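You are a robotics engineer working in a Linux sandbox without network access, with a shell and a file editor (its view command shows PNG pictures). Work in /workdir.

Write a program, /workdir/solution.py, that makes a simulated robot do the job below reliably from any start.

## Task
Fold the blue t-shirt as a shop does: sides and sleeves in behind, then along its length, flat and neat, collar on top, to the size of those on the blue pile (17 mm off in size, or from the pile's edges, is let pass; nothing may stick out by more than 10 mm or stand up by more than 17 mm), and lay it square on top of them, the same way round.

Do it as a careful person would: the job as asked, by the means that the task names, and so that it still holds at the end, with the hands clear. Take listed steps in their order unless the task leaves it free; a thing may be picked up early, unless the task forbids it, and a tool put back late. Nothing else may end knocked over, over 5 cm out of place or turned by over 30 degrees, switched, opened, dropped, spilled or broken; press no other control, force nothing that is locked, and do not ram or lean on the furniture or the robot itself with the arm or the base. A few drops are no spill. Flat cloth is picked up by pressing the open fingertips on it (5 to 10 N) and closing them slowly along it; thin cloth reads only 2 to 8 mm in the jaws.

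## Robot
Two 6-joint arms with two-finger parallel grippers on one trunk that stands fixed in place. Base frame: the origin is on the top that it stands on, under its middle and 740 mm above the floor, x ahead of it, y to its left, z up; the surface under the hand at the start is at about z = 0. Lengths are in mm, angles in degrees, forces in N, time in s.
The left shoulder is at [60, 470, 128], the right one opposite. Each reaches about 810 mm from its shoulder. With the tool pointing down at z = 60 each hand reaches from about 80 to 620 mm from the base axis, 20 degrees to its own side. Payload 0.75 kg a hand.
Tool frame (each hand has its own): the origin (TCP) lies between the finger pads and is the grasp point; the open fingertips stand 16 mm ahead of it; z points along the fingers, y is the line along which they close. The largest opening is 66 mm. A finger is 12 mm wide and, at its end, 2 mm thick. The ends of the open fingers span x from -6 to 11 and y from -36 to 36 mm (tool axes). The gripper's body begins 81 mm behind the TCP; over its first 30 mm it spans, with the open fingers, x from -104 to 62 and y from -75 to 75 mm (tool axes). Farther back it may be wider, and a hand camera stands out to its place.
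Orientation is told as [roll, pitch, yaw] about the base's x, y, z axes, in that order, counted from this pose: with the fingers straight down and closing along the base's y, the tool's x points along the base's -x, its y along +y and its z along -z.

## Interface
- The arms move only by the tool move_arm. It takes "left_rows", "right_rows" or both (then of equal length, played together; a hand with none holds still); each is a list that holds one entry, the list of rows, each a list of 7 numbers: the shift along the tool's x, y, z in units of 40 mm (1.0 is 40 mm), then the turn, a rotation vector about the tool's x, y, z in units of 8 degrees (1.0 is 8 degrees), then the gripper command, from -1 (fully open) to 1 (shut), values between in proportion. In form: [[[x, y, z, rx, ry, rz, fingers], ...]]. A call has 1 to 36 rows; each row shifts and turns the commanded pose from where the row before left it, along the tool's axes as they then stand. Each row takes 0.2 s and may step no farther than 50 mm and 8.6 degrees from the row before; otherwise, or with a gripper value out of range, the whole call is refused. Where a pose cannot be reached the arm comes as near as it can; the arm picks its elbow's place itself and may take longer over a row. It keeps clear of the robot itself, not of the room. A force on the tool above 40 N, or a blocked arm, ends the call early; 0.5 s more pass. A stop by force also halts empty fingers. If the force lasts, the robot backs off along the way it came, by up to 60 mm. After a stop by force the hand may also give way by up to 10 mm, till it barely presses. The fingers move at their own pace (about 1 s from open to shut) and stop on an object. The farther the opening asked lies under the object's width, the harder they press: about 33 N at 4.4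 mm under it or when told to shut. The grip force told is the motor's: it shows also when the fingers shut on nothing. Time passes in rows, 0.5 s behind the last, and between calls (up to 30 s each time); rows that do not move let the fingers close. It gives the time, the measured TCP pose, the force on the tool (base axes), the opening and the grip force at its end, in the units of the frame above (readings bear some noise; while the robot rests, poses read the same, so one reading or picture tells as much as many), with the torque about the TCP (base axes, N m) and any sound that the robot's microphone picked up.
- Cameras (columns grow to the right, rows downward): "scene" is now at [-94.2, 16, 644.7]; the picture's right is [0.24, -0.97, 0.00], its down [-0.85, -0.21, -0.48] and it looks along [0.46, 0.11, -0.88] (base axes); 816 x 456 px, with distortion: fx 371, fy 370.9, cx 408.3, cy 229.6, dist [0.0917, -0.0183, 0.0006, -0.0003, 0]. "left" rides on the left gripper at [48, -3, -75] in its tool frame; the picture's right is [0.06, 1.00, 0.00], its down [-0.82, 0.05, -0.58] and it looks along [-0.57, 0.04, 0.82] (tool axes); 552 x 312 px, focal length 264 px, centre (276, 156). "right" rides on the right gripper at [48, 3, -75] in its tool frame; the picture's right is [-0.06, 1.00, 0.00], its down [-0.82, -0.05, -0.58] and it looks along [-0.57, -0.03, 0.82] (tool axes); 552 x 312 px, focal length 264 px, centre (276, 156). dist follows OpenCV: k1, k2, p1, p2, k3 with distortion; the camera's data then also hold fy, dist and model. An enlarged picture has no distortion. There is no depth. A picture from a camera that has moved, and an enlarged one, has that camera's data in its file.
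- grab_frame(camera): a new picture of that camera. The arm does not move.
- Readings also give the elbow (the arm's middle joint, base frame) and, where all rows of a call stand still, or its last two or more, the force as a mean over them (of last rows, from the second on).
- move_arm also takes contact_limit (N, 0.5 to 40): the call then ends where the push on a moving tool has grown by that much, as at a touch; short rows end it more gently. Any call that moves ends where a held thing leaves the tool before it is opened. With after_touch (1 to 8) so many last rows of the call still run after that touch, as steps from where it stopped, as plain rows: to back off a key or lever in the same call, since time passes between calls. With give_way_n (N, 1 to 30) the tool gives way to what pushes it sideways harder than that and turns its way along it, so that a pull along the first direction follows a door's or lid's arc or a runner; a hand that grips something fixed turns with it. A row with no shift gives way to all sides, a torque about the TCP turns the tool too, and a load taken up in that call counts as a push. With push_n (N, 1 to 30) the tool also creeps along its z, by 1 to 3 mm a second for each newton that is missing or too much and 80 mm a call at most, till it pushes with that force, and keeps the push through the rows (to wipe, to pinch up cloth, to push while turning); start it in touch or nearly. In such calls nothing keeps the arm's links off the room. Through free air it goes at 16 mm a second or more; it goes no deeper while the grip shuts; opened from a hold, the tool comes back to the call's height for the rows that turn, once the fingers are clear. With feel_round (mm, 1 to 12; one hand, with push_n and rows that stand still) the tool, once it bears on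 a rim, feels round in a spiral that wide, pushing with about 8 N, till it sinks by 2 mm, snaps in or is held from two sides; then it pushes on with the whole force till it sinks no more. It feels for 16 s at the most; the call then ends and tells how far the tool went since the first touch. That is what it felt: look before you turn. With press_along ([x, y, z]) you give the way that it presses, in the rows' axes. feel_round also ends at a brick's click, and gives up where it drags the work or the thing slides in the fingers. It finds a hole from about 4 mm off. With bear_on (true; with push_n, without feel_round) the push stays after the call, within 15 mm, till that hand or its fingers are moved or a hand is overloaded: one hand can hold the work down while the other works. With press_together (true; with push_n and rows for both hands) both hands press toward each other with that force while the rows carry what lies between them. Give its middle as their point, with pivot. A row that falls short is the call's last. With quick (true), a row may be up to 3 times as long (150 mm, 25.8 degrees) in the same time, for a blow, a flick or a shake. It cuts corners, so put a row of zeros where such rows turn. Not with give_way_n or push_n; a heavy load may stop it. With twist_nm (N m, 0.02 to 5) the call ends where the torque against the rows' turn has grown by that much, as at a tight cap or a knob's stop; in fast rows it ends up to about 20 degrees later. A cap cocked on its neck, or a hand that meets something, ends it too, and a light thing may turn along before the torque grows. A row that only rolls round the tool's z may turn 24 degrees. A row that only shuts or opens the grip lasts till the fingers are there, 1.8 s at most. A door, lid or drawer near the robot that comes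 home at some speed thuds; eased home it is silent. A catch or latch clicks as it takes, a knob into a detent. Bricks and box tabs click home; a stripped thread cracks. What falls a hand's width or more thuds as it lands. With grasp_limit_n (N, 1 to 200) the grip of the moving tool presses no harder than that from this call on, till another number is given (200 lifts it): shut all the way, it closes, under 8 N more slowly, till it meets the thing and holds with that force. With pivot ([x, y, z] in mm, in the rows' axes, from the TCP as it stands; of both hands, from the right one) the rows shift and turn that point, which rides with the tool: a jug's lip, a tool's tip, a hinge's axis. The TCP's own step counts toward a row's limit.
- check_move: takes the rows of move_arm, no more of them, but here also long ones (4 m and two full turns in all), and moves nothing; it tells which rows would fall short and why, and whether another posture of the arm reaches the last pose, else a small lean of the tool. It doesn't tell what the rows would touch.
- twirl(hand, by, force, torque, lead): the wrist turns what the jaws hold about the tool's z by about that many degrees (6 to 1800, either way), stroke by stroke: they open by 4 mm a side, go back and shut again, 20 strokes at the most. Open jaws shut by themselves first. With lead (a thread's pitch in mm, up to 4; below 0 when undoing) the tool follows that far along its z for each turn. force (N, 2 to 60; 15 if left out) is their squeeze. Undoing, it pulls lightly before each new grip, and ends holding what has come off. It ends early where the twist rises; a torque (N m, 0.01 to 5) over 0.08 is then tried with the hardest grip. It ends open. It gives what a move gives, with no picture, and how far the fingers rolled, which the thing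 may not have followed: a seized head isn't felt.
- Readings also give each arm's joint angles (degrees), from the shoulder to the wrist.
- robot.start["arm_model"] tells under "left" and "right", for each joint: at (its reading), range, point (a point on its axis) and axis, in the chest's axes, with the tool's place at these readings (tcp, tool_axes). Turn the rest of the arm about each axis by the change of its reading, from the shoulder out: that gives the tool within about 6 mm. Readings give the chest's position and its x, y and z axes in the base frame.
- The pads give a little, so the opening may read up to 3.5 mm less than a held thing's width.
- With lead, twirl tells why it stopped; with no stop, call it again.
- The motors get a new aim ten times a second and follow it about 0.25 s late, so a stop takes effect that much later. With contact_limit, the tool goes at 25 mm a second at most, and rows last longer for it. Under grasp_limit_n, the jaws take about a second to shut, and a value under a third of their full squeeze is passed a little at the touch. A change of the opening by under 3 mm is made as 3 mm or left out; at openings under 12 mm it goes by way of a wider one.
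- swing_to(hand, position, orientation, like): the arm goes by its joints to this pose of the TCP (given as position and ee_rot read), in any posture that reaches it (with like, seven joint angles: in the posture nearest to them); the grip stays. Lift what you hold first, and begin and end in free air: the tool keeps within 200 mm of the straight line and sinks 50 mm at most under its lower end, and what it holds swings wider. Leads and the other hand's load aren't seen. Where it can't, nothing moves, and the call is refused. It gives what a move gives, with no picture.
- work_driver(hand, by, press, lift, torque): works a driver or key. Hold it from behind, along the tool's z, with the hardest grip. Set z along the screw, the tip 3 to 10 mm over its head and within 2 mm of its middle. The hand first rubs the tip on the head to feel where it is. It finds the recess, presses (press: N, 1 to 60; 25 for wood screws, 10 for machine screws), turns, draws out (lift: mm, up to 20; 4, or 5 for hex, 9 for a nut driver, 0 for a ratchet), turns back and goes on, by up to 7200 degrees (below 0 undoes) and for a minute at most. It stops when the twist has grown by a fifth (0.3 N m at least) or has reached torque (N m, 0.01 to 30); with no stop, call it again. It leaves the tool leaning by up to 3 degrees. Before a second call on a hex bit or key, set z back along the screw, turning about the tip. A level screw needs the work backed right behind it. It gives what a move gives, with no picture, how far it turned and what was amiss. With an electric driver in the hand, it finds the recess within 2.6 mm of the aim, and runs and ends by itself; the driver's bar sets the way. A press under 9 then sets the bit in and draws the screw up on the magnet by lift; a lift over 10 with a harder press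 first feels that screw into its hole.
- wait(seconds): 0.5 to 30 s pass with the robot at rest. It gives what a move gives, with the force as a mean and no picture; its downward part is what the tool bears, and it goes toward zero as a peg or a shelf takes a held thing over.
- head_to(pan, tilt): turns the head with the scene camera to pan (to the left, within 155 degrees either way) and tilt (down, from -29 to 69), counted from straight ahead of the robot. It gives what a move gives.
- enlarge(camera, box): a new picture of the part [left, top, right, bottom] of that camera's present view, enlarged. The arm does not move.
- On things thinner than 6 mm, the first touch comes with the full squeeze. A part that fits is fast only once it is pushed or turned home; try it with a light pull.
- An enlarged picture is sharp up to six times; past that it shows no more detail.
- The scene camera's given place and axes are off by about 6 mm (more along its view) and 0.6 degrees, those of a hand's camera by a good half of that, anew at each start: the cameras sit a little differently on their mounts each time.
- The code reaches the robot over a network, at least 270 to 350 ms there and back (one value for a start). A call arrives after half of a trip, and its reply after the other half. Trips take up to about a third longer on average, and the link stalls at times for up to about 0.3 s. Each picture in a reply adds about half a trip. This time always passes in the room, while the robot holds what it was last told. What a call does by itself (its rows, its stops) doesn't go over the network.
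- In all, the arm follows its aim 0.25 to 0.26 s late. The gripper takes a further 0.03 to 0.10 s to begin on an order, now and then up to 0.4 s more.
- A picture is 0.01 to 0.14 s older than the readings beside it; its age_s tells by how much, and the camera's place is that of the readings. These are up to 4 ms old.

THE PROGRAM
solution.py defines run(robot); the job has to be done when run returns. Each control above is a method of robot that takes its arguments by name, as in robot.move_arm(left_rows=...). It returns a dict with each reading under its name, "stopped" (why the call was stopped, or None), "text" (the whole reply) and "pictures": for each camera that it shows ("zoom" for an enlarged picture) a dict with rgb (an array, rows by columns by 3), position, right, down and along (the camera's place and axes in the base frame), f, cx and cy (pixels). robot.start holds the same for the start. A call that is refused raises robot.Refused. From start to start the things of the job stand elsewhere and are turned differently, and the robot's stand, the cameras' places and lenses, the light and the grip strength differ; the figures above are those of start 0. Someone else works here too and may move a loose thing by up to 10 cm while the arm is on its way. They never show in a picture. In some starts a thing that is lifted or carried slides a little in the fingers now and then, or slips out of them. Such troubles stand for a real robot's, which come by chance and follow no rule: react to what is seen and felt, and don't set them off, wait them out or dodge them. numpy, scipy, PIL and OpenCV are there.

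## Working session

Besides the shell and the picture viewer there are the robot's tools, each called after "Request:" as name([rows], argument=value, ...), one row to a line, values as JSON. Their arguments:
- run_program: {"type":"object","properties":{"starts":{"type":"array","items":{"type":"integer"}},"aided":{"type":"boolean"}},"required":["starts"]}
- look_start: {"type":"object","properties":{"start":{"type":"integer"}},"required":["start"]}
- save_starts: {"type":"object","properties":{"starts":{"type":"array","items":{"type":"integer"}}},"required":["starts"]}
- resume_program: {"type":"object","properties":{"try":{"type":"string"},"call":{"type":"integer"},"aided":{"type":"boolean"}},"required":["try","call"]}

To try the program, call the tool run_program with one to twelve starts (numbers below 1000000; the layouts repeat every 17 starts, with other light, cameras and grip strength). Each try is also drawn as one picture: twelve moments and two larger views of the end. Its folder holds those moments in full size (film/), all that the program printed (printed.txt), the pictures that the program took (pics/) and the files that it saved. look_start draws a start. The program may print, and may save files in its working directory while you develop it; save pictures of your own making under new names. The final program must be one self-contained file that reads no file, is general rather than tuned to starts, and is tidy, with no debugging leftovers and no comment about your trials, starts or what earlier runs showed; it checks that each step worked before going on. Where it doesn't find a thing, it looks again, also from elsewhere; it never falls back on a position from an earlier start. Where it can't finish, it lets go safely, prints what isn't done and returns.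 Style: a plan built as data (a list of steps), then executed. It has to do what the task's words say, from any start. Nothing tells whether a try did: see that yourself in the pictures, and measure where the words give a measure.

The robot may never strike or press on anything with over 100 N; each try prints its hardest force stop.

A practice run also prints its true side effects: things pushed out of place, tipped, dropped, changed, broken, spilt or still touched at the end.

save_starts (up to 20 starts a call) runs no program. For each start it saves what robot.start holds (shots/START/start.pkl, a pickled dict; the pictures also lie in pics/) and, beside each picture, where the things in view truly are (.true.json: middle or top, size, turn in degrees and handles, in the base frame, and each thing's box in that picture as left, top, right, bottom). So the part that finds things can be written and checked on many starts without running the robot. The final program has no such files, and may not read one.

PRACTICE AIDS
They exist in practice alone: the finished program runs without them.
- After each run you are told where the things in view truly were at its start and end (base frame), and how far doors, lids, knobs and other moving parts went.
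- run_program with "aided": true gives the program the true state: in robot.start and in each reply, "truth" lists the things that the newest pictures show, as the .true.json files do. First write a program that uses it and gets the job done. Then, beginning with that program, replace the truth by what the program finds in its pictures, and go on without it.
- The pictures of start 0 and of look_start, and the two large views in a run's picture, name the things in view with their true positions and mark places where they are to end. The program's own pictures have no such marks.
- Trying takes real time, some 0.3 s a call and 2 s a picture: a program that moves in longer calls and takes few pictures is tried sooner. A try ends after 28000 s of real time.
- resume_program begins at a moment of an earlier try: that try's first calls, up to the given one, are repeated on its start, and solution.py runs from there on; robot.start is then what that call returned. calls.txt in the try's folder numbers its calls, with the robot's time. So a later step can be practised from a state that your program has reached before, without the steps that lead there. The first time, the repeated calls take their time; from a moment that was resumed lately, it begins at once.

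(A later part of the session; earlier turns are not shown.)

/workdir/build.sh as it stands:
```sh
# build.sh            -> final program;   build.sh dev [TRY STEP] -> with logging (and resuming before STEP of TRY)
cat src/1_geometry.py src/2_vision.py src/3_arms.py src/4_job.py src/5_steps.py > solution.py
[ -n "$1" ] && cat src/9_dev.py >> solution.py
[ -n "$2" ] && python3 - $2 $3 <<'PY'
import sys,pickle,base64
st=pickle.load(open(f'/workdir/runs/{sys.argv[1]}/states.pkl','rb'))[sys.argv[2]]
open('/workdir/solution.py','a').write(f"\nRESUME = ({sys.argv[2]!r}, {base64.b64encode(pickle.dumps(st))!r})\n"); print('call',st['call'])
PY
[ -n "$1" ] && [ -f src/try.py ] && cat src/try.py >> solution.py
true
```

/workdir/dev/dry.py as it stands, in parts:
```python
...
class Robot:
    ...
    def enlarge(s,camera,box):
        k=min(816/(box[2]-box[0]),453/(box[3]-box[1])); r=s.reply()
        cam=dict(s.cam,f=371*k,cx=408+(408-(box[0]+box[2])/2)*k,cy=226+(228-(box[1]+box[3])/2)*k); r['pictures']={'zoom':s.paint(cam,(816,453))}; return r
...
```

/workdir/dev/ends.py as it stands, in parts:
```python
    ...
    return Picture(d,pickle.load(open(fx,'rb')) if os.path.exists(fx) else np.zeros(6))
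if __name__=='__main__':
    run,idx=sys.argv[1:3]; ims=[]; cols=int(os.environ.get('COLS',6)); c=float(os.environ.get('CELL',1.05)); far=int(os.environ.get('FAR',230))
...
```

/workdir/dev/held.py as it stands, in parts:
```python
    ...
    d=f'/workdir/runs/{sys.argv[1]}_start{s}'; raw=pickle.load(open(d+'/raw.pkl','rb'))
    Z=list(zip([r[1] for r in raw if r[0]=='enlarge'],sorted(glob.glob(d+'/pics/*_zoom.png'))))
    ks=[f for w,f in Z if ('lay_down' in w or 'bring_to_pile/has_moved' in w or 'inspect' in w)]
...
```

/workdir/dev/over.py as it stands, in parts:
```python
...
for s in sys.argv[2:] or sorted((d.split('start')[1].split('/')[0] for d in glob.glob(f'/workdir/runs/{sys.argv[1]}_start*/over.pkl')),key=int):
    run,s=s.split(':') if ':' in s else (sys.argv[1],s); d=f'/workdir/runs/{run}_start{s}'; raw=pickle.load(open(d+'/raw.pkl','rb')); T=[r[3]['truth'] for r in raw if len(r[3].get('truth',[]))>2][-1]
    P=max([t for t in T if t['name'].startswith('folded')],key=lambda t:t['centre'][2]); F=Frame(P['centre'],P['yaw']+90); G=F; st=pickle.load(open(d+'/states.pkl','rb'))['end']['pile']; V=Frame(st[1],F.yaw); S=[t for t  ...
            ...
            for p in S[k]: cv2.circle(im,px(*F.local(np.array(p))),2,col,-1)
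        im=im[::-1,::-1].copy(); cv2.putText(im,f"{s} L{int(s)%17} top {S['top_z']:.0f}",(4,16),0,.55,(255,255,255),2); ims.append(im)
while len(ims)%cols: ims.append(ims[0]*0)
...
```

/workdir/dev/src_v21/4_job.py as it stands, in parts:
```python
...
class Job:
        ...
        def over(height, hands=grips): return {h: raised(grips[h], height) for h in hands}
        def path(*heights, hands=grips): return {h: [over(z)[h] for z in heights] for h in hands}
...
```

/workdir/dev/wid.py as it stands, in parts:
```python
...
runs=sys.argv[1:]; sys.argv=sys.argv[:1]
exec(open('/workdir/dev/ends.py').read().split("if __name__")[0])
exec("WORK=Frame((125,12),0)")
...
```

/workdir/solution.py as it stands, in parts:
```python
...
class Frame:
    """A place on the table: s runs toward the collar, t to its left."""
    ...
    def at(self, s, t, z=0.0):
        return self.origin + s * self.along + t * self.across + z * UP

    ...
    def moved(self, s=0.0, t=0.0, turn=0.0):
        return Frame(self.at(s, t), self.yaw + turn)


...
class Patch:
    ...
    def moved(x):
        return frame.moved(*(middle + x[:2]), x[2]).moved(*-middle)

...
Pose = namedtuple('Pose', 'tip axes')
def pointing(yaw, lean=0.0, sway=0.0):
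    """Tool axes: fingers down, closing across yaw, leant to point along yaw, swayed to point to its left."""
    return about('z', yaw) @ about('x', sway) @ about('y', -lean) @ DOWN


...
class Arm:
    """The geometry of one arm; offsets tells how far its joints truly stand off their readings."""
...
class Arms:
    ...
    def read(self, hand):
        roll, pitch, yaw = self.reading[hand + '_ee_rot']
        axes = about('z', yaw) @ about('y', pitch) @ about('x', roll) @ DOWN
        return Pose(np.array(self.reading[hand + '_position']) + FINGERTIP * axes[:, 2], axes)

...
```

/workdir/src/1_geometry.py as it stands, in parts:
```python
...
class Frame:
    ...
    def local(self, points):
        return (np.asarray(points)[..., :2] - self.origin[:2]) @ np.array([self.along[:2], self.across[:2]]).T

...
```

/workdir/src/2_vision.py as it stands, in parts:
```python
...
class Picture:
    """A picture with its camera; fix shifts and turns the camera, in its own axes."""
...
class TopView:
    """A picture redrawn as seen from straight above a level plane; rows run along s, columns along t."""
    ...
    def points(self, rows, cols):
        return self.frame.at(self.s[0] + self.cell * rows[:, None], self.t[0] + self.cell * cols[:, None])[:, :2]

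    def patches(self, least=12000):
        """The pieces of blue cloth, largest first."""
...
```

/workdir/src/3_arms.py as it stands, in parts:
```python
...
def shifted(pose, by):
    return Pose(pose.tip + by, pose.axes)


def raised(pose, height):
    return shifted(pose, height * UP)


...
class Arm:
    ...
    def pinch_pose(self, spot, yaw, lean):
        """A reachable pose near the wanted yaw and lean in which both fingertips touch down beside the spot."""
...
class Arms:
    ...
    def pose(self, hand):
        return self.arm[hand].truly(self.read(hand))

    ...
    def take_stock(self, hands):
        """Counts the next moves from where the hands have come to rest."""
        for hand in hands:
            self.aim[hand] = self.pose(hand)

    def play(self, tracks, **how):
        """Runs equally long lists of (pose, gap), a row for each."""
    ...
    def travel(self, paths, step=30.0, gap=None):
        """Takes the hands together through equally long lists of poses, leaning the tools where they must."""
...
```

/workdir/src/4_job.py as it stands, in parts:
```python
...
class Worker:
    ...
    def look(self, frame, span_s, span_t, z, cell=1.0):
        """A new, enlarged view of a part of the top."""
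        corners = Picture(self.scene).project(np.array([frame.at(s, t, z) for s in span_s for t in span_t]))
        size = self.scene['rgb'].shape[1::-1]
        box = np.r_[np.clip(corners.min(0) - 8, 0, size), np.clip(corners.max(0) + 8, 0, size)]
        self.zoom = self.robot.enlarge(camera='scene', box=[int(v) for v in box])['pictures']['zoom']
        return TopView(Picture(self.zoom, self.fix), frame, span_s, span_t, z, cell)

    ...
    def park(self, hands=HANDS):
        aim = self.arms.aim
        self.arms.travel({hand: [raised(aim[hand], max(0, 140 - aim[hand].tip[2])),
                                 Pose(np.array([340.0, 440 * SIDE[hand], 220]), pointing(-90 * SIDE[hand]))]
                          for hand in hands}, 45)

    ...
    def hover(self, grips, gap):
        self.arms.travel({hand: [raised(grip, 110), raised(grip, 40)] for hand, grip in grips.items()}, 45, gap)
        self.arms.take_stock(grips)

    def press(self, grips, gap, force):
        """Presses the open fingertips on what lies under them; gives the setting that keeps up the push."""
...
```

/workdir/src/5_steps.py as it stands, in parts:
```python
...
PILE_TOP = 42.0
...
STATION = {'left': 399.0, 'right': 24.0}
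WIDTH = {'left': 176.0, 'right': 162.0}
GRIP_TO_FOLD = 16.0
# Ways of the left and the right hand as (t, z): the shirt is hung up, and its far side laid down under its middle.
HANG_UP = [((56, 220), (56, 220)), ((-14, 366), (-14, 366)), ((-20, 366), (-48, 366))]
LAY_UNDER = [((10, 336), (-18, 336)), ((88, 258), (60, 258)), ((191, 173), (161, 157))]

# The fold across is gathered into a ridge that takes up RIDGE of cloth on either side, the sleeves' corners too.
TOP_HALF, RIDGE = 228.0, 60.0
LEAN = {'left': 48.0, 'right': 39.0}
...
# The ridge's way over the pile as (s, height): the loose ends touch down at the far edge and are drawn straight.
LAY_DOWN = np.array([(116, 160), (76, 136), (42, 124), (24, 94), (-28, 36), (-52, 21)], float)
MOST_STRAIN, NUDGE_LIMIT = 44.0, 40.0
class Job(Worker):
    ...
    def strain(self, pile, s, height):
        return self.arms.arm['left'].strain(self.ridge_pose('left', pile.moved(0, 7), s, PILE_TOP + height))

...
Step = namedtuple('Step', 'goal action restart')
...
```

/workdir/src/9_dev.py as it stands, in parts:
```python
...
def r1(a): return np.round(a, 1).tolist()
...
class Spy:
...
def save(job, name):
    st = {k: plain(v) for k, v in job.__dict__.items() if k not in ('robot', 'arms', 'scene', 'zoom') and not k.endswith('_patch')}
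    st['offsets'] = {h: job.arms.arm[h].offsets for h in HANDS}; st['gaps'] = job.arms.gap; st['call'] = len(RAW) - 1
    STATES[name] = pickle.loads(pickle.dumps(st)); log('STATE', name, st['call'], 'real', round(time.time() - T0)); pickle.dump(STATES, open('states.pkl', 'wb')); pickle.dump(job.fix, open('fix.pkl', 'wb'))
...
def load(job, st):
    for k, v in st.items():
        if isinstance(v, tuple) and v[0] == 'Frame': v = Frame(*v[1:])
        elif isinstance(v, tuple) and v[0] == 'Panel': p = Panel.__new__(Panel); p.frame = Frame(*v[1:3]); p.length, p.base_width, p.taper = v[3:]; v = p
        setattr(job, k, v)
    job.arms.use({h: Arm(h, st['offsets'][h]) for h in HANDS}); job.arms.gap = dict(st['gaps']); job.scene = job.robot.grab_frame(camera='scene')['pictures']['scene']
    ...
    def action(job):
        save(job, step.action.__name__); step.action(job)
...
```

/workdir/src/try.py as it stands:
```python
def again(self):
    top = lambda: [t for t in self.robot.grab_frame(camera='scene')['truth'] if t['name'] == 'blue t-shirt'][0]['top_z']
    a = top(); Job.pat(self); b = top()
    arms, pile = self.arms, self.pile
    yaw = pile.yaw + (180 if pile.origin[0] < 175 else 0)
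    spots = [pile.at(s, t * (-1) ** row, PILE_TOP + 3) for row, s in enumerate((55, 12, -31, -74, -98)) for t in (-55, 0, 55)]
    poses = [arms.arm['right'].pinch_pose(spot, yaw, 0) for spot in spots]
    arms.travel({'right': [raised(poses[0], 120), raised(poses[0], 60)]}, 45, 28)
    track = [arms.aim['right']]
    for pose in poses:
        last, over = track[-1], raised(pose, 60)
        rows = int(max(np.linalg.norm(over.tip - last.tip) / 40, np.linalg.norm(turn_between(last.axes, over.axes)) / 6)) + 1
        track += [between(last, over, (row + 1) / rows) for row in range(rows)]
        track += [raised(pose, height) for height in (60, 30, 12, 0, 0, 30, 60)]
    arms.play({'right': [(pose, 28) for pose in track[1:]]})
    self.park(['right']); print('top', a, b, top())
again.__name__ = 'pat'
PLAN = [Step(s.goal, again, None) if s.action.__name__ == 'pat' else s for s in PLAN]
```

View /tmp/t.png

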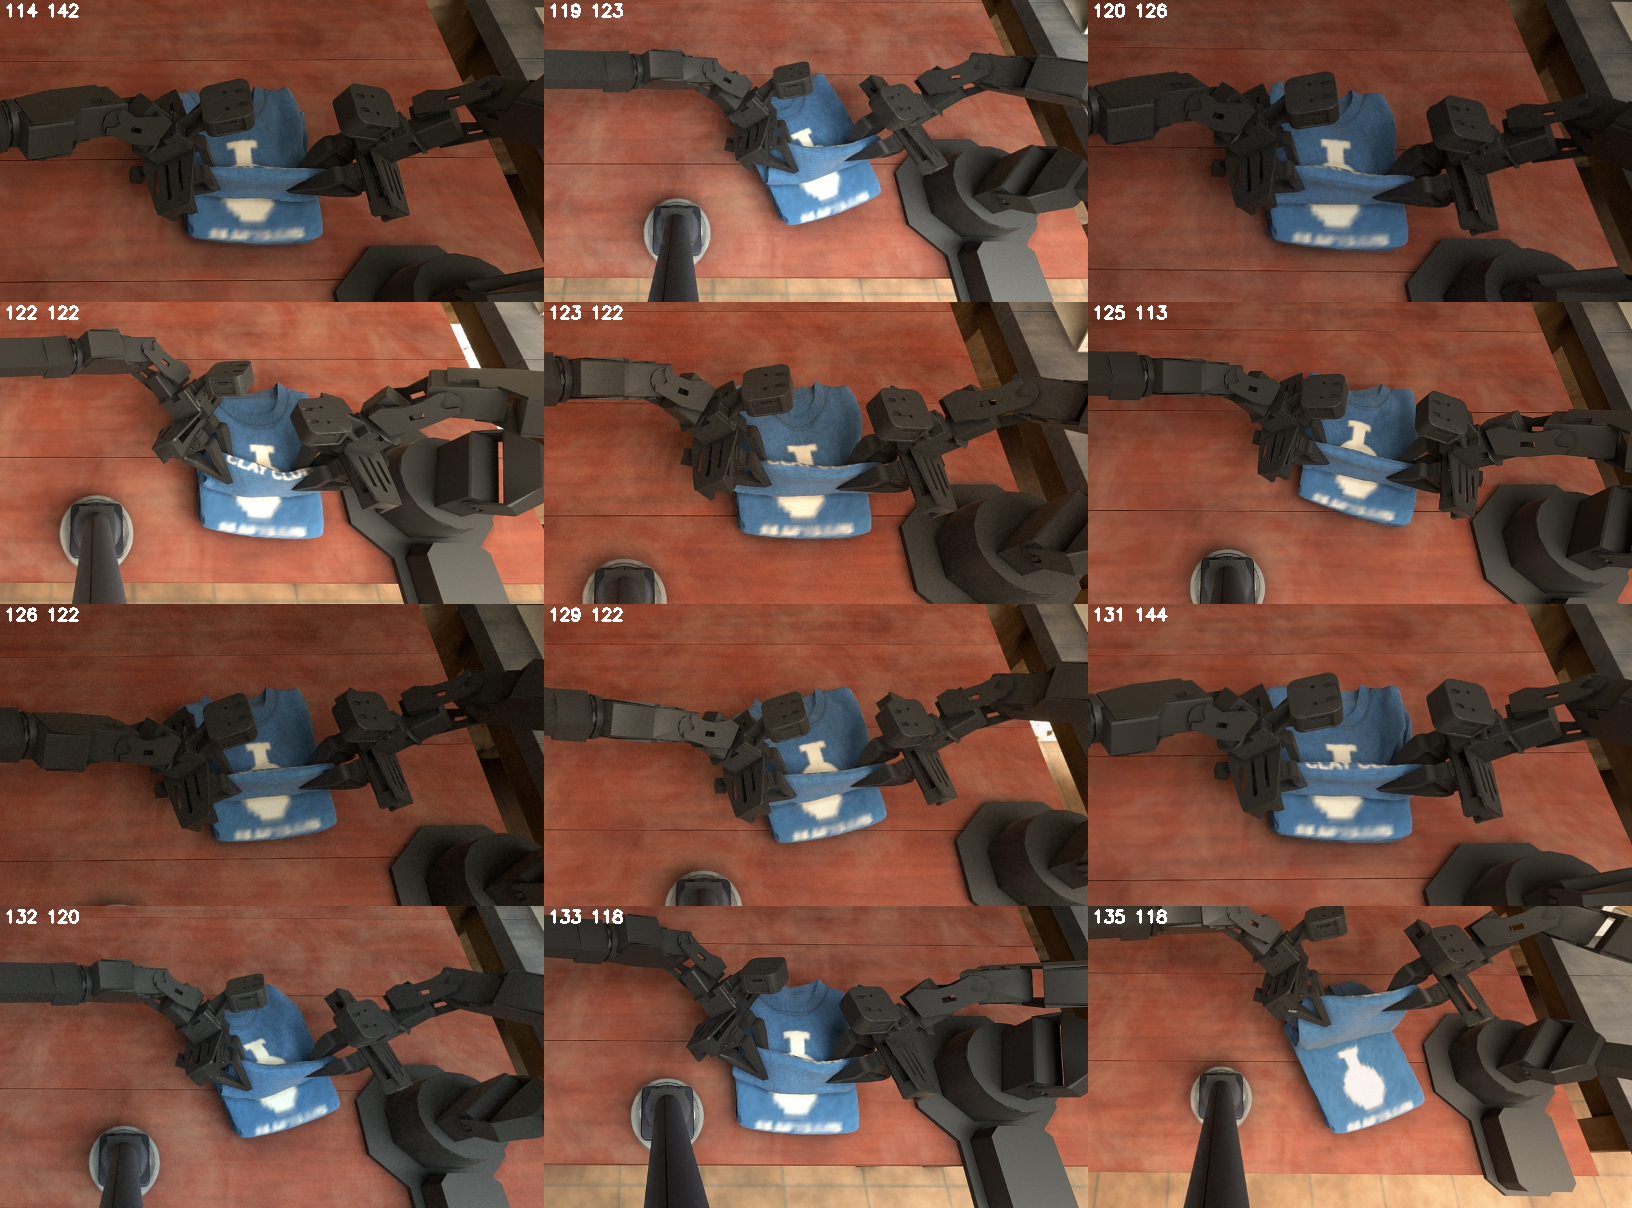

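```bash
cd /workdir; cat dev/skew3.py; python3 dev/skew3.py 024 029; python3 - <<'EOF'
import pickle
raw=pickle.load(open('/workdir/runs/029_start125/raw.pkl','rb'))
T=[r[3]['truth'] for r in raw if len(r[3].get('truth',[]))>2][-1]
for t in T:
    if 'blue' in t['name']: print(t)
EOF
```

```text
import sys,pickle,glob,os,numpy as np
exec(open('/workdir/src/1_geometry.py').read()); exec(open('/workdir/src/2_vision.py').read())
A=[];N=[]
for run in sys.argv[1:]:
  for d in sorted(glob.glob(f'/workdir/runs/{run}*/over.pkl')):
    d=os.path.dirname(d); n=int(d.split('start')[1]); raw=pickle.load(open(d+'/raw.pkl','rb')); st=pickle.load(open(d+'/states.pkl','rb'))['end']
    T=[r[3]['truth'] for r in raw if len(r[3].get('truth',[]))>2][-1]; P=max([t for t in T if t['name'].startswith('folded')],key=lambda t:t['centre'][2]); F=Frame(P['centre'],P['yaw']+90); G=Frame(*st['strip'][1:3])
    def shirt(key,i=-1):
        got=[t for r in raw if key in r[1] for t in r[3].get('truth',[]) if t['name']=='blue t-shirt' and r[0] in('enlarge','grab_frame')]; return got[i]
    def nh(S,F): return F.local(np.array(S['neck']))[1], F.local(np.array(S['own_corners'][:2]))[:,1].mean()
    moves=[(i,r) for i,r in enumerate(raw) if r[0]=='move_arm' and r[1].startswith('pinch_fold')]
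    closes=[k for k,(i,r) in enumerate(moves) if r[1].endswith('gather') ]
    ds=lambda r:(G.local(r[3]['tips']['left'])-G.local(r[3]['tips']['right']))[0]
    row=[ds(moves[closes[0]-1][1]),ds(moves[closes[0]][1]),ds(moves[closes[1]-1][1]),ds(moves[closes[1]][1]),*nh(shirt('measure_strip'),G),*nh(shirt('bring_to_pile/measure_pile') if any('bring_to_pile/measure_pile' in r[1] and any(t['name']=='blue t-shirt' for t in r[3].get('truth',[])) for r in raw) else shirt('measure_strip'),G),*nh(shirt('bring_to_pile/has_moved'),F),*nh(shirt('lay_down',0),F)]
    A.append(row); print('%3d L%-2d'%(n,n%17),'ds %+4.1f %+4.1f %+4.1f %+4.1f | strip n%+3.0f h%+3.0f | lift n%+3.0f h%+3.0f | hang n%+3.0f h%+3.0f | lay n%+3.0f h%+3.0f'%tuple(row))
A=np.array(A); y=A[:,-2]-A[:,-1]; print('corr with n-h at lay',[round(np.corrcoef(A[:,i],y)[0,1],2) for i in range(10)]); print('corr with n at lay',[round(np.corrcoef(A[:,i],A[:,-2])[0,1],2) for i in range(10)]); print(A.mean(0).round(1),A.std(0).round(1))
102 L0  ds -0.5 -0.9 -0.4 -1.0 | strip n -1 h-10 | lift n -0 h-15 | hang n +4 h -9 | lay n+12 h-10
103 L1  ds -0.9 +1.4 +2.3 +3.3 | strip n -2 h -3 | lift n +0 h -1 | hang n -9 h-15 | lay n+11 h +9
104 L2  ds -1.2 -0.0 -1.9 -0.7 | strip n -8 h -4 | lift n -1 h-14 | hang n-11 h-12 | lay n-10 h -5
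105 L3  ds -1.8 -2.3 +0.0 -2.0 | strip n +0 h -6 | lift n+11 h -8 | hang n+17 h -2 | lay n+10 h -1
107 L5  ds +1.5 +3.4 +0.7 +4.2 | strip n -4 h -6 | lift n-10 h-15 | hang n -4 h-20 | lay n-12 h-10
110 L8  ds +0.4 -0.5 -2.5 -3.3 | strip n+11 h -6 | lift n +7 h +0 | hang n +5 h -3 | lay n +6 h+10
111 L9  ds +2.3 +3.1 -0.2 +1.5 | strip n +1 h -8 | lift n +3 h-10 | hang n +4 h-15 | lay n+13 h -6
113 L11 ds +0.6 +1.7 +1.3 +1.3 | strip n -3 h-11 | lift n+15 h-18 | hang n+16 h-16 | lay n+19 h-13
115 L13 ds -0.9 -0.9 -1.6 -0.9 | strip n -5 h -8 | lift n -2 h -4 | hang n +7 h +3 | lay n +8 h +3
116 L14 ds +2.6 +4.5 +0.7 +1.4 | strip n -4 h -7 | lift n +5 h -2 | hang n+10 h +3 | lay n+14 h+10
117 L15 ds +0.5 +2.0 +1.8 +3.0 | strip n -5 h -8 | lift n -2 h-12 | hang n -8 h-17 | lay n +1 h-12
118 L16 ds -1.4 -1.3 -1.1 -2.0 | strip n-10 h-12 | lift n +1 h-12 | hang n+10 h +3 | lay n +5 h -3
114 L12 ds +2.0 +2.5 +0.1 +1.8 | strip n +2 h -9 | lift n+14 h -0 | hang n +7 h-19 | lay n +7 h-15
119 L0  ds +4.2 +1.4 -1.3 -3.9 | strip n +2 h -7 | lift n -1 h -3 | hang n+11 h+11 | lay n+12 h +5
120 L1  ds -0.9 +0.6 +0.7 +3.3 | strip n +9 h -2 | lift n+14 h-15 | hang n+11 h-18 | lay n+12 h -8
122 L3  ds -0.3 +0.1 -1.2 -5.2 | strip n -2 h -9 | lift n+10 h -1 | hang n+10 h +3 | lay n+11 h +0
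123 L4  ds +1.2 +0.6 +2.0 -0.7 | strip n -4 h -8 | lift n -8 h-18 | hang n -5 h-14 | lay n +3 h -4
125 L6  ds +1.2 +1.2 +0.2 +2.7 | strip n+10 h -8 | lift n+30 h +1 | hang n+17 h-12 | lay n+34 h +4
126 L7  ds +1.7 +2.4 +1.5 +6.2 | strip n -5 h -2 | lift n -6 h -7 | hang n -6 h -8 | lay n +6 h +5
129 L10 ds +1.8 +2.9 -1.3 +1.2 | strip n +0 h -7 | lift n +3 h-15 | hang n +2 h-12 | lay n -5 h-15
131 L12 ds +3.0 +3.8 +0.9 +1.4 | strip n +1 h -8 | lift n +5 h-18 | hang n+10 h-25 | lay n -4 h-20
132 L13 ds +1.2 +0.8 +0.0 -2.4 | strip n +5 h-11 | lift n+15 h -9 | hang n+27 h +3 | lay n+26 h -5
133 L14 ds -0.7 -1.0 +0.4 -0.2 | strip n-10 h-13 | lift n-15 h-17 | hang n +5 h -2 | lay n +3 h -7
135 L16 ds -1.0 -2.7 -0.3 -4.6 | strip n-10 h-14 | lift n +1 h-21 | hang n+17 h -5 | lay n+21 h -5
corr with n-h at lay [np.float64(0.05), np.float64(-0.06), np.float64(0.19), np.float64(-0.07), np.float64(0.27), np.float64(-0.52), np.float64(0.61), np.float64(-0.22), np.float64(0.68), np.float64(-0.16)]
corr with n at lay [np.float64(-0.02), np.float64(-0.21), np.float64(0.08), np.float64(-0.2), np.float64(0.38), np.float64(-0.3), np.float64(0.66), np.float64(0.3), np.float64(0.7), np.float64(0.32)]
[ 0.6  0.9  0.   0.2 -1.3 -7.6  3.7 -9.8  6.1 -8.3  8.4 -3.9] [ 1.6  1.9  1.2  2.9  5.8  3.2  9.5  6.9  9.4  9.3 10.4  8.2]
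{'name': 'blue t-shirt', 'centre': [206.0, -201.0, 53.0], 'corners': [[122.0, -105.0, 56.0], [94.0, -263.0, 57.0], [296.0, -306.0, 48.0], [329.0, -130.0, 56.0]], 'top_z': 68.0, 'own_corners': [[290.0, -208.0, 48.0], [285.0, -253.0, 46.0], [265.0, -147.0, 57.0], [237.0, -266.0, 52.0]], 'lies_open': 0.27, 'neck': [313.0, -210.0, 43.0]}
{'name': 'folded blue t-shirt', 'centre': [214.0, -211.0, 31.0], 'size': [189.0, 229.0, 21.0], 'yaw': -106.0, 'tilt': 0, 'foot_top_z': [21.0, 42.0]}
{'name': 'folded blue t-shirt', 'centre': [221.0, -222.0, 10.0], 'size': [189.0, 229.0, 21.0], 'yaw': -108.0, 'tilt': 0, 'foot_top_z': [-2.0, 22.0]}
```

```bash
cd /workdir; python3 - <<'EOF'
import re
p='src/5_steps.py'; s=open(p).read()
s=s.replace("WIDTH = {'left': 176.0, 'right': 162.0}","WIDTH = {'left': 176.0, 'right': 156.0}")
s=s.replace("HANG_UP = [((56, 220), (56, 220)), ((-14, 366), (-14, 366)), ((-20, 366), (-48, 366))]","HANG_UP = [((40, 220), (40, 220)), ((-30, 366), (-30, 366)), ((-28, 366), (-64, 366))]")
s=s.replace("LAY_UNDER = [((10, 336), (-18, 336)), ((88, 258), (60, 258)), ((191, 173), (161, 157))]","LAY_UNDER = [((2, 336), (-34, 336)), ((80, 258), (44, 258)), ((191, 173), (153, 149))]")
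s=s.replace("TOP_HALF, RIDGE = 228.0, 60.0","TOP_HALF = 226.0")
s=s.replace("(-52, 21)]","(-50, 21)]")
open(p,'w').write(s)
EOF
diff <(grep -n "WIDTH =\|HANG_UP =\|LAY_UNDER =\|TOP_HALF\|LAY_DOWN =\|MOST_STRAIN\|WORK =" runs/024_start102/solution.py) <(grep -n "WIDTH =\|HANG_UP =\|LAY_UNDER =\|TOP_HALF\|LAY_DOWN =\|MOST_STRAIN\|WORK =" src/5_steps.py); mv src/try.py dev/try_pat.py; sh build.sh; cat > dev/strains.py <<'EOF'
import importlib.util,numpy as np
sp=importlib.util.spec_from_file_location('sol','/workdir/solution.py'); S=importlib.util.module_from_spec(sp); sp.loader.exec_module(S)
PILE=[(136,-213,18),(253,-287,-2),(182,-240,7),(108,-236,-4),(192,-231,1),(168,-257,-24),(214,-211,-16),(250,-201,8),(169,-247,-2),(201,-236,-23),(212,-159,14),(134,-231,-8),(263,-305,-24),(160,-218,18),(90,-190,0),(246,-283,27),(72,-223,18),(76,-243,-2),(76,-235,6),(265,-285,-4)]
for i,(x,y,a) in enumerate(PILE):
    out=[]
    for off in (-2,0,2):
        arm=S.Arm('left',np.array([off,0,0,0,0,0.])); F=S.Frame((x,y),a).moved(0,7)
        out.append(' '.join('%3.0f'%arm.strain(S.Pose(F.at(s,47,42+h),S.pointing(a-90,48))) for s,h in S.LAY_DOWN))
    print('%2d'%i,(x,y,a),' | '.join(out))
EOF
python3 dev/strains.py
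```

```text
1,7c1,9
< 667:WORK = Frame((125, 12), 0)
< 669:WIDTH = {'left': 176.0, 'right': 154.0}
< 672:HANG_UP = [((40, 220), (40, 220)), ((-30, 366), (-30, 366)), ((-28, 366), (-64, 366))]
< 673:LAY_UNDER = [((2, 336), (-34, 336)), ((80, 258), (44, 258)), ((191, 173), (153, 149))]
< 676:TOP_HALF, RIDGE = 228.0, 60.0
< 680:LAY_DOWN = np.array([(124, 160), (66, 102), (6, 78), (-28, 34), (-48, 21)], float)
< 827:        fold = min(self.strip.length, 447) - TOP_HALF
---
> 9:WORK = Frame((125, 12), 0)
> 11:WIDTH = {'left': 176.0, 'right': 156.0}
> 14:HANG_UP = [((40, 220), (40, 220)), ((-30, 366), (-30, 366)), ((-28, 366), (-64, 366))]
> 15:LAY_UNDER = [((2, 336), (-34, 336)), ((80, 258), (44, 258)), ((191, 173), (153, 149))]
> 18:TOP_HALF = 226.0
> 22:LAY_DOWN = np.array([(116, 160), (76, 136), (42, 124), (24, 94), (-28, 36), (-50, 21)], float)
> 23:MOST_STRAIN, NUDGE_LIMIT = 44.0, 40.0
> 156:        fold = min(self.strip.length, 447) - TOP_HALF
> 184:        last = max([0] + [i for i in range(len(s)) if self.strain(self.pile, s[i], height[i]) <= MOST_STRAIN])
 0 (136, -213, 18)   0   8  18  22  38  44 |   2  12  21  27  44  51 |   6  16  26  31  51  60
 1 (253, -287, -2)  25  16   9   5   0   0 |  25  16   9   5   0   0 |  25  16   9   5   0   6
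 2 (182, -240, 7)   0   0   0   0  14  21 |   0   0   0   5  20  27 |   0   0   5  10  25  32
 3 (108, -236, -4)   0   0   4  10  24  32 |   0   0  10  15  30  39 |   0   6  15  20  39  48
 4 (192, -231, 1)   0   0   0   0   5  12 |   0   0   0   0  10  16 |   0   0   0   1  15  21
 5 (168, -257, -24)  29  17   9   4   0   0 |  29  17   9   4   0   0 |  29  17   9   4   0   5
 6 (214, -211, -16)  13   4   0   0   0   0 |  13   4   0   0   0   0 |  13   4   0   0   0   0
 7 (250, -201, 8)   0   0   0   0   0   1 |   0   0   0   0   0   6 |   0   0   0   0   4  10
 8 (169, -247, -2)   2   0   0   0  10  16 |   2   0   0   0  14  21 |   2   0   1   5  21  27
 9 (201, -236, -23)  26  15   6   0   0   0 |  26  15   6   0   0   0 |  26  15   6   0   0   0
10 (212, -159, 14)   0   0   0   0   8  15 |   0   0   0   0  13  19 |   0   0   0   4  17  24
11 (134, -231, -8)   0   0   0   0  12  19 |   0   0   0   3  19  25 |   0   0   3   8  23  32
12 (263, -305, -24) 129  66  37  29  12   7 | 129  66  37  29  12   7 | 129  66  37  29  12   7
13 (160, -218, 18)   0   2  11  16  31  38 |   0   7  16  20  36  44 |   0  11  20  25  42  51
14 (90, -190, 0)   0   2  11  16  31  40 |   0   5  16  20  38  47 |   0  10  20  24  44  58
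15 (246, -283, 27)   0   0   2   6  20  26 |   0   0   6  11  25  31 |   0   4  12  17  31  38
16 (72, -223, 18)  15  25  36  42  62  75 |  19  30  42  49  73 109 |  23  36  47  55 106 150
17 (76, -243, -2)   0   7  16  21  38  48 |   1  12  21  27  47  61 |   6  16  27  34  60  98
18 (76, -235, 6)   2  13  22  29  46  57 |   7  18  29  35  57  77 |  11  23  35  42  74 116
19 (265, -285, -4)  29  19  12   7   0   0 |  29  19  12   7   0   0 |  29  19  12   7   0   0
```

```bash
cd /workdir; cat > dev/fin.py <<'EOF'
"""fin.py run starts: final scene view warped in my pile frame with true corners"""
import sys,pickle,glob,json,numpy as np,cv2
from PIL import Image
exec(open('/workdir/src/1_geometry.py').read()); exec(open('/workdir/src/2_vision.py').read())
def pic(f,fix):
    j=json.load(open(f[:-4]+'.json')); j['rgb']=np.array(Image.open(f).convert('RGB')); return Picture(j,fix)
def load(run,s):
    d=f'/workdir/runs/{run}_start{s}'; raw=pickle.load(open(d+'/raw.pkl','rb')); st=pickle.load(open(d+'/states.pkl','rb'))['end']
    Z=list(zip([r for r in raw if r[0]=='enlarge'],sorted(glob.glob(d+'/pics/*_zoom.png'))))
    T=[r[3]['truth'] for r in raw if len(r[3].get('truth',[]))>2][-1]; P=max([t for t in T if t['name'].startswith('folded')],key=lambda t:t['centre'][2]); F=Frame(P['centre'],P['yaw']+90); S=[t for t in T if t['name']=='blue t-shirt'][0]
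    return d,raw,st,Z,F,S
if __name__=='__main__':
  ims=[]; c=1.05
  for s in sys.argv[2:]:
    d,raw,st,Z,F,S=load(sys.argv[1],s); V=Frame(*st['pile'][1:])
    f=[f for r,f in Z if 'inspect' in r[1]][-1]
    im=TopView(pic(f,st['fix']),V,(-150,150),(-140,140),56,c).rgb.copy(); px=lambda s_,t_:(int((t_+140)/c),int((s_+150)/c))
    cv2.rectangle(im,px(-112,-90),px(112,90),(255,255,0),1)
    for p in S['corners']: cv2.circle(im,px(*F.local(np.array(p))),2,(0,255,0),-1)
    im=im[::-1,::-1].copy(); cv2.putText(im,f"{s} L{int(s)%17}",(4,16),0,.55,(255,255,255),2); ims.append(im)
    print(s,F.local(V.origin).round(),round(V.yaw-F.yaw,1))
  while len(ims)%6: ims.append(ims[0]*0)
  Image.fromarray(np.vstack([np.hstack(ims[i:i+6]) for i in range(0,len(ims),6)])).save('/tmp/t.png')
EOF
python3 dev/fin.py 029 114 119 120 122 123 125 126 129 131 132 133 135
```

```text
114 [-6. -5.] -0.5
119 [-9.  3.] 0.7
120 [-2.  1.] 0.7
122 [-3. -2.] 0.1
123 [2. 2.] 0.2
125 [-9. -2.] 0.4
126 [-2. -2.] 0.6
129 [-4. -2.] -0.3
131 [-6. -5.] -0.8
132 [2. 1.] -0.3
133 [-6.  2.] 1.3
135 [ 3. -1.] 1.1
```

View /tmp/t.png

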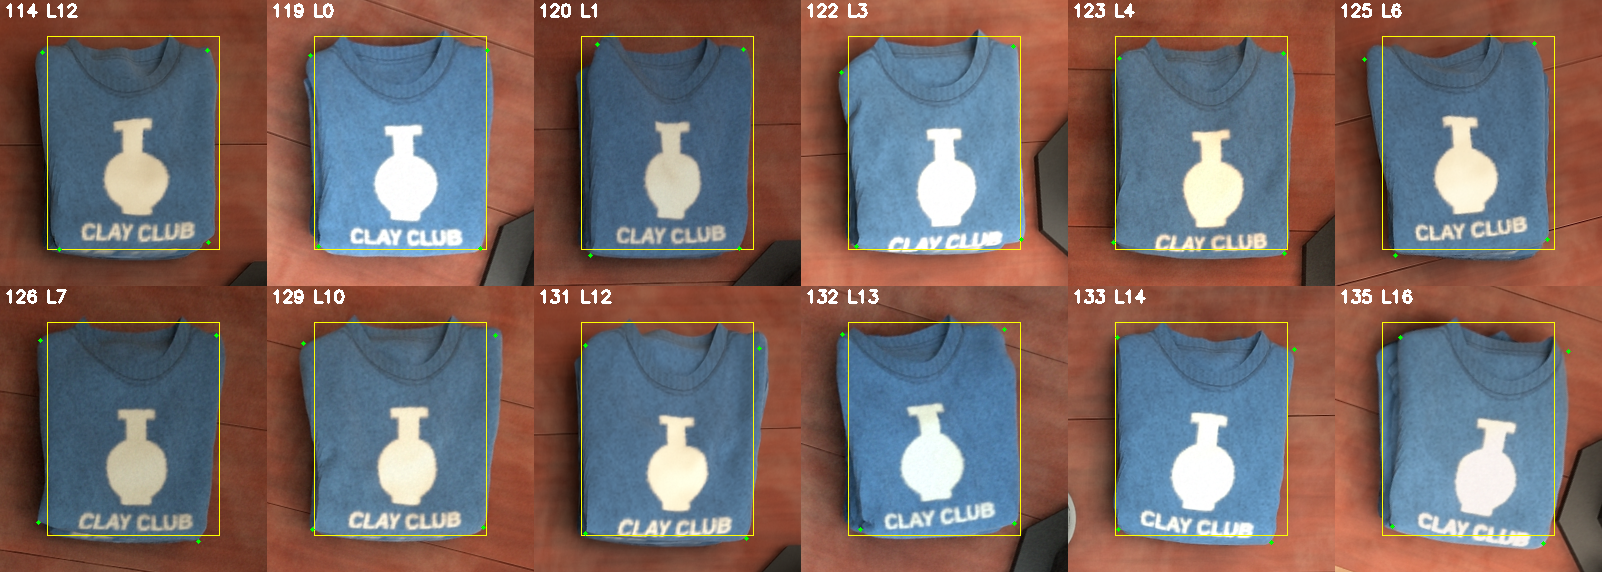

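```bash
cd /workdir; cat > src/try.py <<'EOF'
def show(self, tag):
    self.park(['right'])
    T = self.robot.enlarge(camera='scene', box=[300, 100, 816, 456])['truth']; self.look(self.pile, (-170, 230), (-170, 170), 55)
    P = max([t for t in T if t['name'].startswith('folded')], key=lambda t: t['centre'][2]); F = Frame(P['centre'], P['yaw'] + 90); S = [t for t in T if t['name'] == 'blue t-shirt'][0]
    i = lambda p: np.round(F.local(np.array(p))).astype(int).tolist()
    print(tag, 'n', i(S['neck']), 'k', sorted(i(S['corners'])), 'hem', i(S['own_corners'][:2]), 'top', S['top_z'], P['centre'][:2], P['yaw'])
def drag(self, s, t, ds, dt, force, gap=40):
    arms, pile = self.arms, self.pile
    grip = arms.arm['right'].pinch_pose(pile.at(s, t, PILE_TOP + 12), pile.yaw + 90, 0)
    self.hover({'right': grip}, gap)
    push = self.press({'right': grip}, gap, force)
    a = arms.pose('right').tip; way = ds * pile.along + dt * pile.across; start = arms.aim['right']
    arms.play({'right': [(shifted(start, way * k), gap) for k in np.linspace(0, 1, 7)[1:]]}, **push)
    b = arms.pose('right').tip; print('  went', r1(pile.local(a)), r1(pile.local(b)), r1(a[2]), r1(b[2]))
    arms.take_stock(['right']); arms.travel({'right': [raised(arms.aim['right'], 50)]}, 20)
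def again(self):
    show(self, 'start')
    for args in DRAGS:
        drag(self, *args); show(self, str(args))
DRAGS = [(55, -40, 0, -15, 4), (55, -45, 0, -15, 7), (55, 45, 0, 20, 4), (55, 0, 0, -20, 2)]
again.__name__ = 'pat'
PLAN = [Step(s.goal, again, None) if s.action.__name__ == 'pat' else s for s in PLAN]
EOF
sh build.sh dev 029_start125 pat
```

```text
call 100
```

Request:
resume_program(try="029_start125", call=100, aided=true)

```text
start 125: the program ran to its end; ended at 273 s after 50 calls; force stops 0; side effects: none; picture: runs/030_start125/film.png
truly, at the start (base frame, mm): blue t-shirt middle [293.0, 178.0, 2.0], its own corners (two of the hem, then the upper outer ends) [[46.0, 321.0, 2.0], [79.0, -11.0, 2.0], [431.0, -62.0, 2.0], [383.0, 440.0, 3.0]], the middle of its top edge [495.0, 197.0, 2.0], 100% lying open; folded blue t-shirt middle [214.0, -211.0, 31.0], turned -106.0 degrees; folded blue t-shirt middle [221.0, -222.0, 10.0], turned -108.0 degrees
truly, at the end (base frame, mm): blue t-shirt middle [207.0, -209.0, 54.0], its own corners (two of the hem, then the upper outer ends) [[290.0, -218.0, 48.0], [280.0, -273.0, 46.0], [271.0, -162.0, 57.0], [233.0, -278.0, 53.0]], the middle of its top edge [310.0, -228.0, 43.0], 26% lying open; folded blue t-shirt middle [214.0, -211.0, 31.0], turned -106.0 degrees; folded blue t-shirt middle [221.0, -222.0, 10.0], turned -108.0 degrees
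start n [91, 33] k [[-114, 76], [-101, -77], [88, 111], [108, -61]] hem [[69, 25], [81, -20]] top 77.0 [214.0, -211.0] -106.0
  went [56.9, -37.2] [56.5, -46.7] 51.4 50.2
(55, -40, 0, -15, 4) n [93, 25] k [[-110, 81], [-103, -77], [90, 106], [105, -73]] hem [[70, 25], [80, -24]] top 76.0 [214.0, -212.0] -106.0
  went [55.8, -42.7] [55.7, -51.2] 50.4 49.9
(55, -45, 0, -15, 7) n [94, 16] k [[-107, 80], [-103, -79], [95, 94], [102, -81]] hem [[71, 22], [80, -29]] top 76.0 [214.0, -212.0] -106.0
  went [56.9, 48.1] [57.5, 62.4] 51.6 49.9
(55, 45, 0, 20, 4) n [90, 26] k [[-110, 81], [-100, -77], [92, 106], [108, -66]] hem [[72, 29], [81, -27]] top 77.0 [214.0, -211.0] -106.0
  went [56.0, 3.1] [55.0, -12.1] 52.8 49.5
(55, 0, 0, -20, 2) n [97, 10] k [[-104, -79], [-103, 80], [101, 88], [103, -85]] hem [[75, 14], [81, -41]] top 76.0 [214.0, -211.0] -106.0
```

```bash
cd /workdir; cat > dev/zooms.py <<'EOF'
"""zooms.py dir [every] : zoom pictures of a try, warped into my pile frame"""
import sys; sys.path.insert(0,'/workdir/dev')
from fin import *
d=sys.argv[1]; st=pickle.load(open(d+'/states.pkl','rb')); st=st[list(st)[-1]]; V=Frame(*st['pile'][1:]); ims=[]; c=1.05
for f in sorted(glob.glob(d+'/pics/*_zoom.png'))[eval('slice(%s)'%sys.argv[2])]:
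    im=TopView(pic(f,st['fix']),V,(-150,150),(-140,140),56,c).rgb.copy(); px=lambda s_,t_:(int((t_+140)/c),int((s_+150)/c))
    cv2.rectangle(im,px(-112,-90),px(112,90),(255,255,0),1); im=im[::-1,::-1].copy(); cv2.putText(im,f[-12:-9],(4,16),0,.55,(255,255,255),2); ims.append(im)
while len(ims)%6: ims.append(ims[0]*0)
Image.fromarray(np.vstack([np.hstack(ims[i:i+6]) for i in range(0,len(ims),6)])).save('/tmp/t.png')
EOF
python3 dev/zooms.py runs/030_start125 1,None,2; grep -A1 "again\|pat" runs/030_start125/log.txt | head -60 | cut -c1-170
```

```text
STATE pat 1 real 1060
2 park t=191.6
```

View /tmp/t.png

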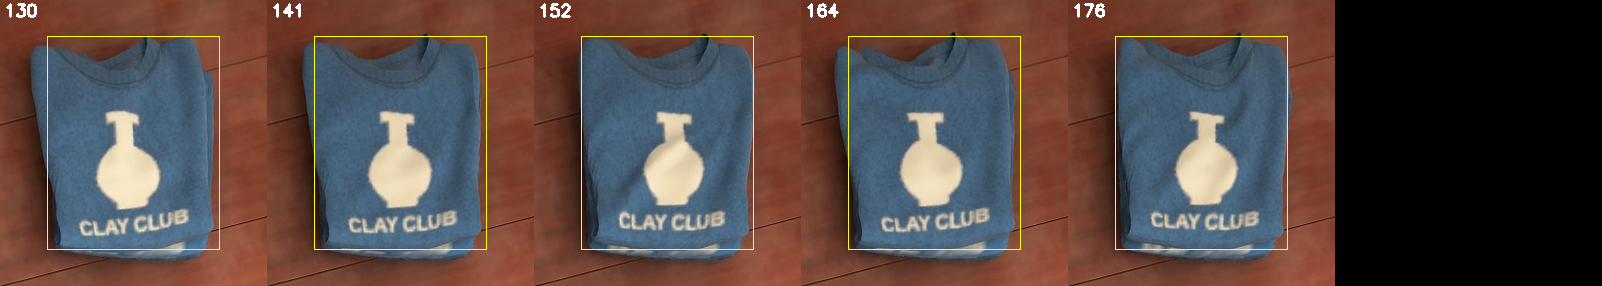

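```bash
cd /workdir; cat > dev/pred.py <<'EOF'
import sys; sys.path.insert(0,'/workdir/dev')
from fin import *
def vase(view):
    n,lab,stats,c=cv2.connectedComponentsWithStats((view.print&view.patches()[0].inside).astype(np.uint8)); k=1+np.argmax(stats[1:,4])
    p=view.frame.local(view.points(*np.nonzero(lab==k))); top=p[:,0].max()
    a=p[p[:,0]>top-30].mean(0); b=p[(p[:,0]<top-40)&(p[:,0]>top-85)].mean(0); return a,b
A=[]
for run in sys.argv[1:]:
  for d in sorted(glob.glob(f'/workdir/runs/{run}*/over.pkl')):
    s=d.split('start')[1].split('/')[0]; d,raw,st,Z,F,S=load(run,s); V=Frame(*st['pile'][1:]); G=Frame(*st['strip'][1:3]); L=st['strip'][3]
    k=F.local(np.array(S['corners'])); far=k[k[:,0]>0,1].mean(); near=k[k[:,0]<0,1].mean()
    sv=TopView(pic([f for r,f in Z if 'measure_strip' in r[1]][-1],st['fix']),G,(-20,480),(-140,140),8,1); sa,sb=vase(sv)
    e=G.local(sv.patches()[0].edge); cut=e[abs(e[:,0]-(L-50))<10,1]; smid=(np.median(cut[cut>0])+np.median(cut[cut<0]))/2
    ov=TopView(Picture(pickle.load(open(d+'/over.pkl','rb'))),V,(-200,160),(-150,150),58,1); oa,ob=vase(ov); e=V.local(ov.patches()[0].edge); cut=e[abs(e[:,0]-70)<10,1]; oL,oR=np.median(cut[cut>0]),np.median(cut[cut<0])
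    fv=TopView(pic([f for r,f in Z if 'inspect' in r[1]][-1],st['fix']),V,(-150,160),(-150,150),60,1); fa,fb=vase(fv); e=V.local(fv.patches()[0].edge); cut=e[abs(e[:,0]-70)<10,1]; fL,fR=np.median(cut[cut>0]),np.median(cut[cut<0])
    row=[far,near,F.local(V.origin)[1],sa[1]-smid,sb[1]-smid,oa[1],ob[1],oL,oR,fa[1],fb[1],fL,fR,oa[0],fa[0],L-sa[0]]; A.append(row)
    print(s,'true far %+3.0f near %+3.0f V%+3.0f | strip %+3.0f %+3.0f | over %+3.0f %+3.0f L%+4.0f R%+4.0f | scene %+3.0f %+3.0f L%+4.0f R%+4.0f | s %3.0f %3.0f %3.0f'%tuple(row))
A=np.array(A); print(A.mean(0).round(1)); print(A.std(0).round(1)); y=A[:,0]
for name,X in dict(over=A[:,5:7]-A[:,3:5],over_raw=A[:,5:7],overU=A[:,7:9],over_all=np.c_[A[:,5:7]-A[:,3:5],A[:,7:9]],scene=A[:,9:11]-A[:,3:5],scene_raw=A[:,9:11],sceneU=A[:,11:13],scene_all=np.c_[A[:,9:11]-A[:,3:5],A[:,11:13]]).items():
    X=np.c_[X,np.ones(len(X))]; w=np.linalg.lstsq(X,y,rcond=None)[0]; print(name,w.round(2),'res',(y-X@w).std().round(1))
EOF
python3 dev/pred.py 024 029
```

```text
102 true far -14 near  +3 V +2 | strip  -0  -0 | over -11  -5 L +89 R-106 | scene -17 -11 L +97 R-106 | s  20  15 110
103 true far +11 near  -4 V -2 | strip  -2  -4 | over  +1  -4 L +99 R -88 | scene  -1  -7 L+103 R -82 | s  -0   8 113
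104 true far  -3 near  -1 V +0 | strip  -4  -4 | over -10  -9 L +85 R -99 | scene -12 -10 L +97 R -95 | s   9  15 107
105 true far -10 near  -3 V +1 | strip  -2  -4 | over  -8  -4 L +84 R -98 | scene -14  -8 L +94 R-100 | s  17  22 101
107 true far  -9 near  +1 V +1 | strip  +1  +0 | over -15 -11 L +84 R-102 | scene -16 -13 L +88 R-101 | s   9  12 110
110 true far  +5 near  -1 V -0 | strip  +7  +5 | over  -5  -4 L +84 R -90 | scene  -8  -5 L +94 R -87 | s  -2   7 103
111 true far  -5 near  -1 V +2 | strip  +5  +5 | over  -2  -3 L +83 R -94 | scene  -2  -3 L +84 R -94 | s  11  23  93
113 true far  +5 near  +1 V -4 | strip  +4  +5 | over  +1  -1 L +87 R -92 | scene  +1  -1 L +95 R -89 | s  19  20 112
115 true far  +2 near  -5 V +1 | strip  -3  -3 | over  -8  -7 L +89 R -89 | scene  -9  -9 L +97 R -86 | s  13  22 110
116 true far  +0 near  +4 V -1 | strip  +1  +1 | over  -8  -6 L +90 R -96 | scene -10  -9 L +93 R -95 | s  23  23 110
117 true far  -7 near  +6 V -5 | strip  -1  -1 | over  -5  -3 L +88 R -97 | scene  -9  -8 L+105 R -98 | s   5   5 111
118 true far -24 near  +5 V +1 | strip  -0  +0 | over -26 -14 L +86 R-113 | scene -31 -17 L +97 R-105 | s  21  22 111
114 true far  +9 near  -0 V -5 | strip  +1  +2 | over  +9  +7 L+105 R -82 | scene  +2  -1 L+103 R -84 | s   4  10 107
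119 true far  +1 near  +1 V +3 | strip  -1  -0 | over  +3  +2 L+100 R -91 | scene  -2  -4 L+100 R -94 | s   7   4 113
120 true far  -3 near  +3 V +1 | strip  +1  +1 | over  -0  -0 L +86 R -88 | scene  -3  -4 L +93 R -87 | s   4   6 101
122 true far  +7 near  -5 V -2 | strip  -0  -0 | over  -4  -6 L +96 R -88 | scene  -9 -11 L +99 R -87 | s  -2   0 114
123 true far  +0 near  +3 V +2 | strip  -3  -4 | over  -9 -11 L +88 R-100 | scene  -9 -11 L +93 R -94 | s  -2  -2 115
125 true far +20 near  -3 V -2 | strip  +2  +2 | over +10  +5 L+106 R -91 | scene  +8  +3 L+106 R -79 | s  12  12  97
126 true far  +6 near +16 V -2 | strip  -4  -5 | over  -3  -3 L +96 R -98 | scene  -2  -2 L+101 R -94 | s   7   5 113
129 true far  +1 near  +3 V -2 | strip  -5  -6 | over  -1  -0 L+102 R-100 | scene  -8  -6 L+105 R-104 | s  10   8 106
131 true far  -5 near  +2 V -5 | strip  +0  +1 | over  -8  -8 L +86 R-107 | scene  -8  -9 L +95 R-103 | s   1  -2 114
132 true far +12 near  -3 V +1 | strip +10  +8 | over +15  +8 L+100 R -88 | scene  +9  +4 L+104 R -79 | s   8  11  98
133 true far  -4 near  +7 V +2 | strip  -2  -1 | over  -5  +1 L +85 R-100 | scene  -6  -1 L +92 R -95 | s  -3   2 110
135 true far -16 near  +1 V -1 | strip  +0  +1 | over -21 -11 L +88 R-103 | scene -27 -16 L +97 R -97 | s  -5  -4 109
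[ -0.9   1.2  -0.6   0.2  -0.   -4.6  -3.6  91.1 -95.8  -7.6  -6.7  97.1
 -93.1   7.8  10.2 107.9]
[9.6 4.4 2.2 3.5 3.3 8.9 5.6 7.1 7.3 9.1 5.4 5.4 7.9 8.  8.4 5.9]
over [ 1.93 -1.64  2.46] res 3.9
over_raw [ 1.76 -1.47  1.89] res 3.8
overU [ 0.56  0.77 22.42] res 4.9
over_all [ 1.42 -1.4   0.31  0.3   1.22] res 3.4
scene [ 1.5  -0.99  4.23] res 4.5
scene_raw [ 1.41 -0.87  4.01] res 4.0
sceneU [ 0.39  0.92 47.54] res 5.1
scene_all [ 0.89 -0.49  0.21  0.51 29.95] res 3.1
```

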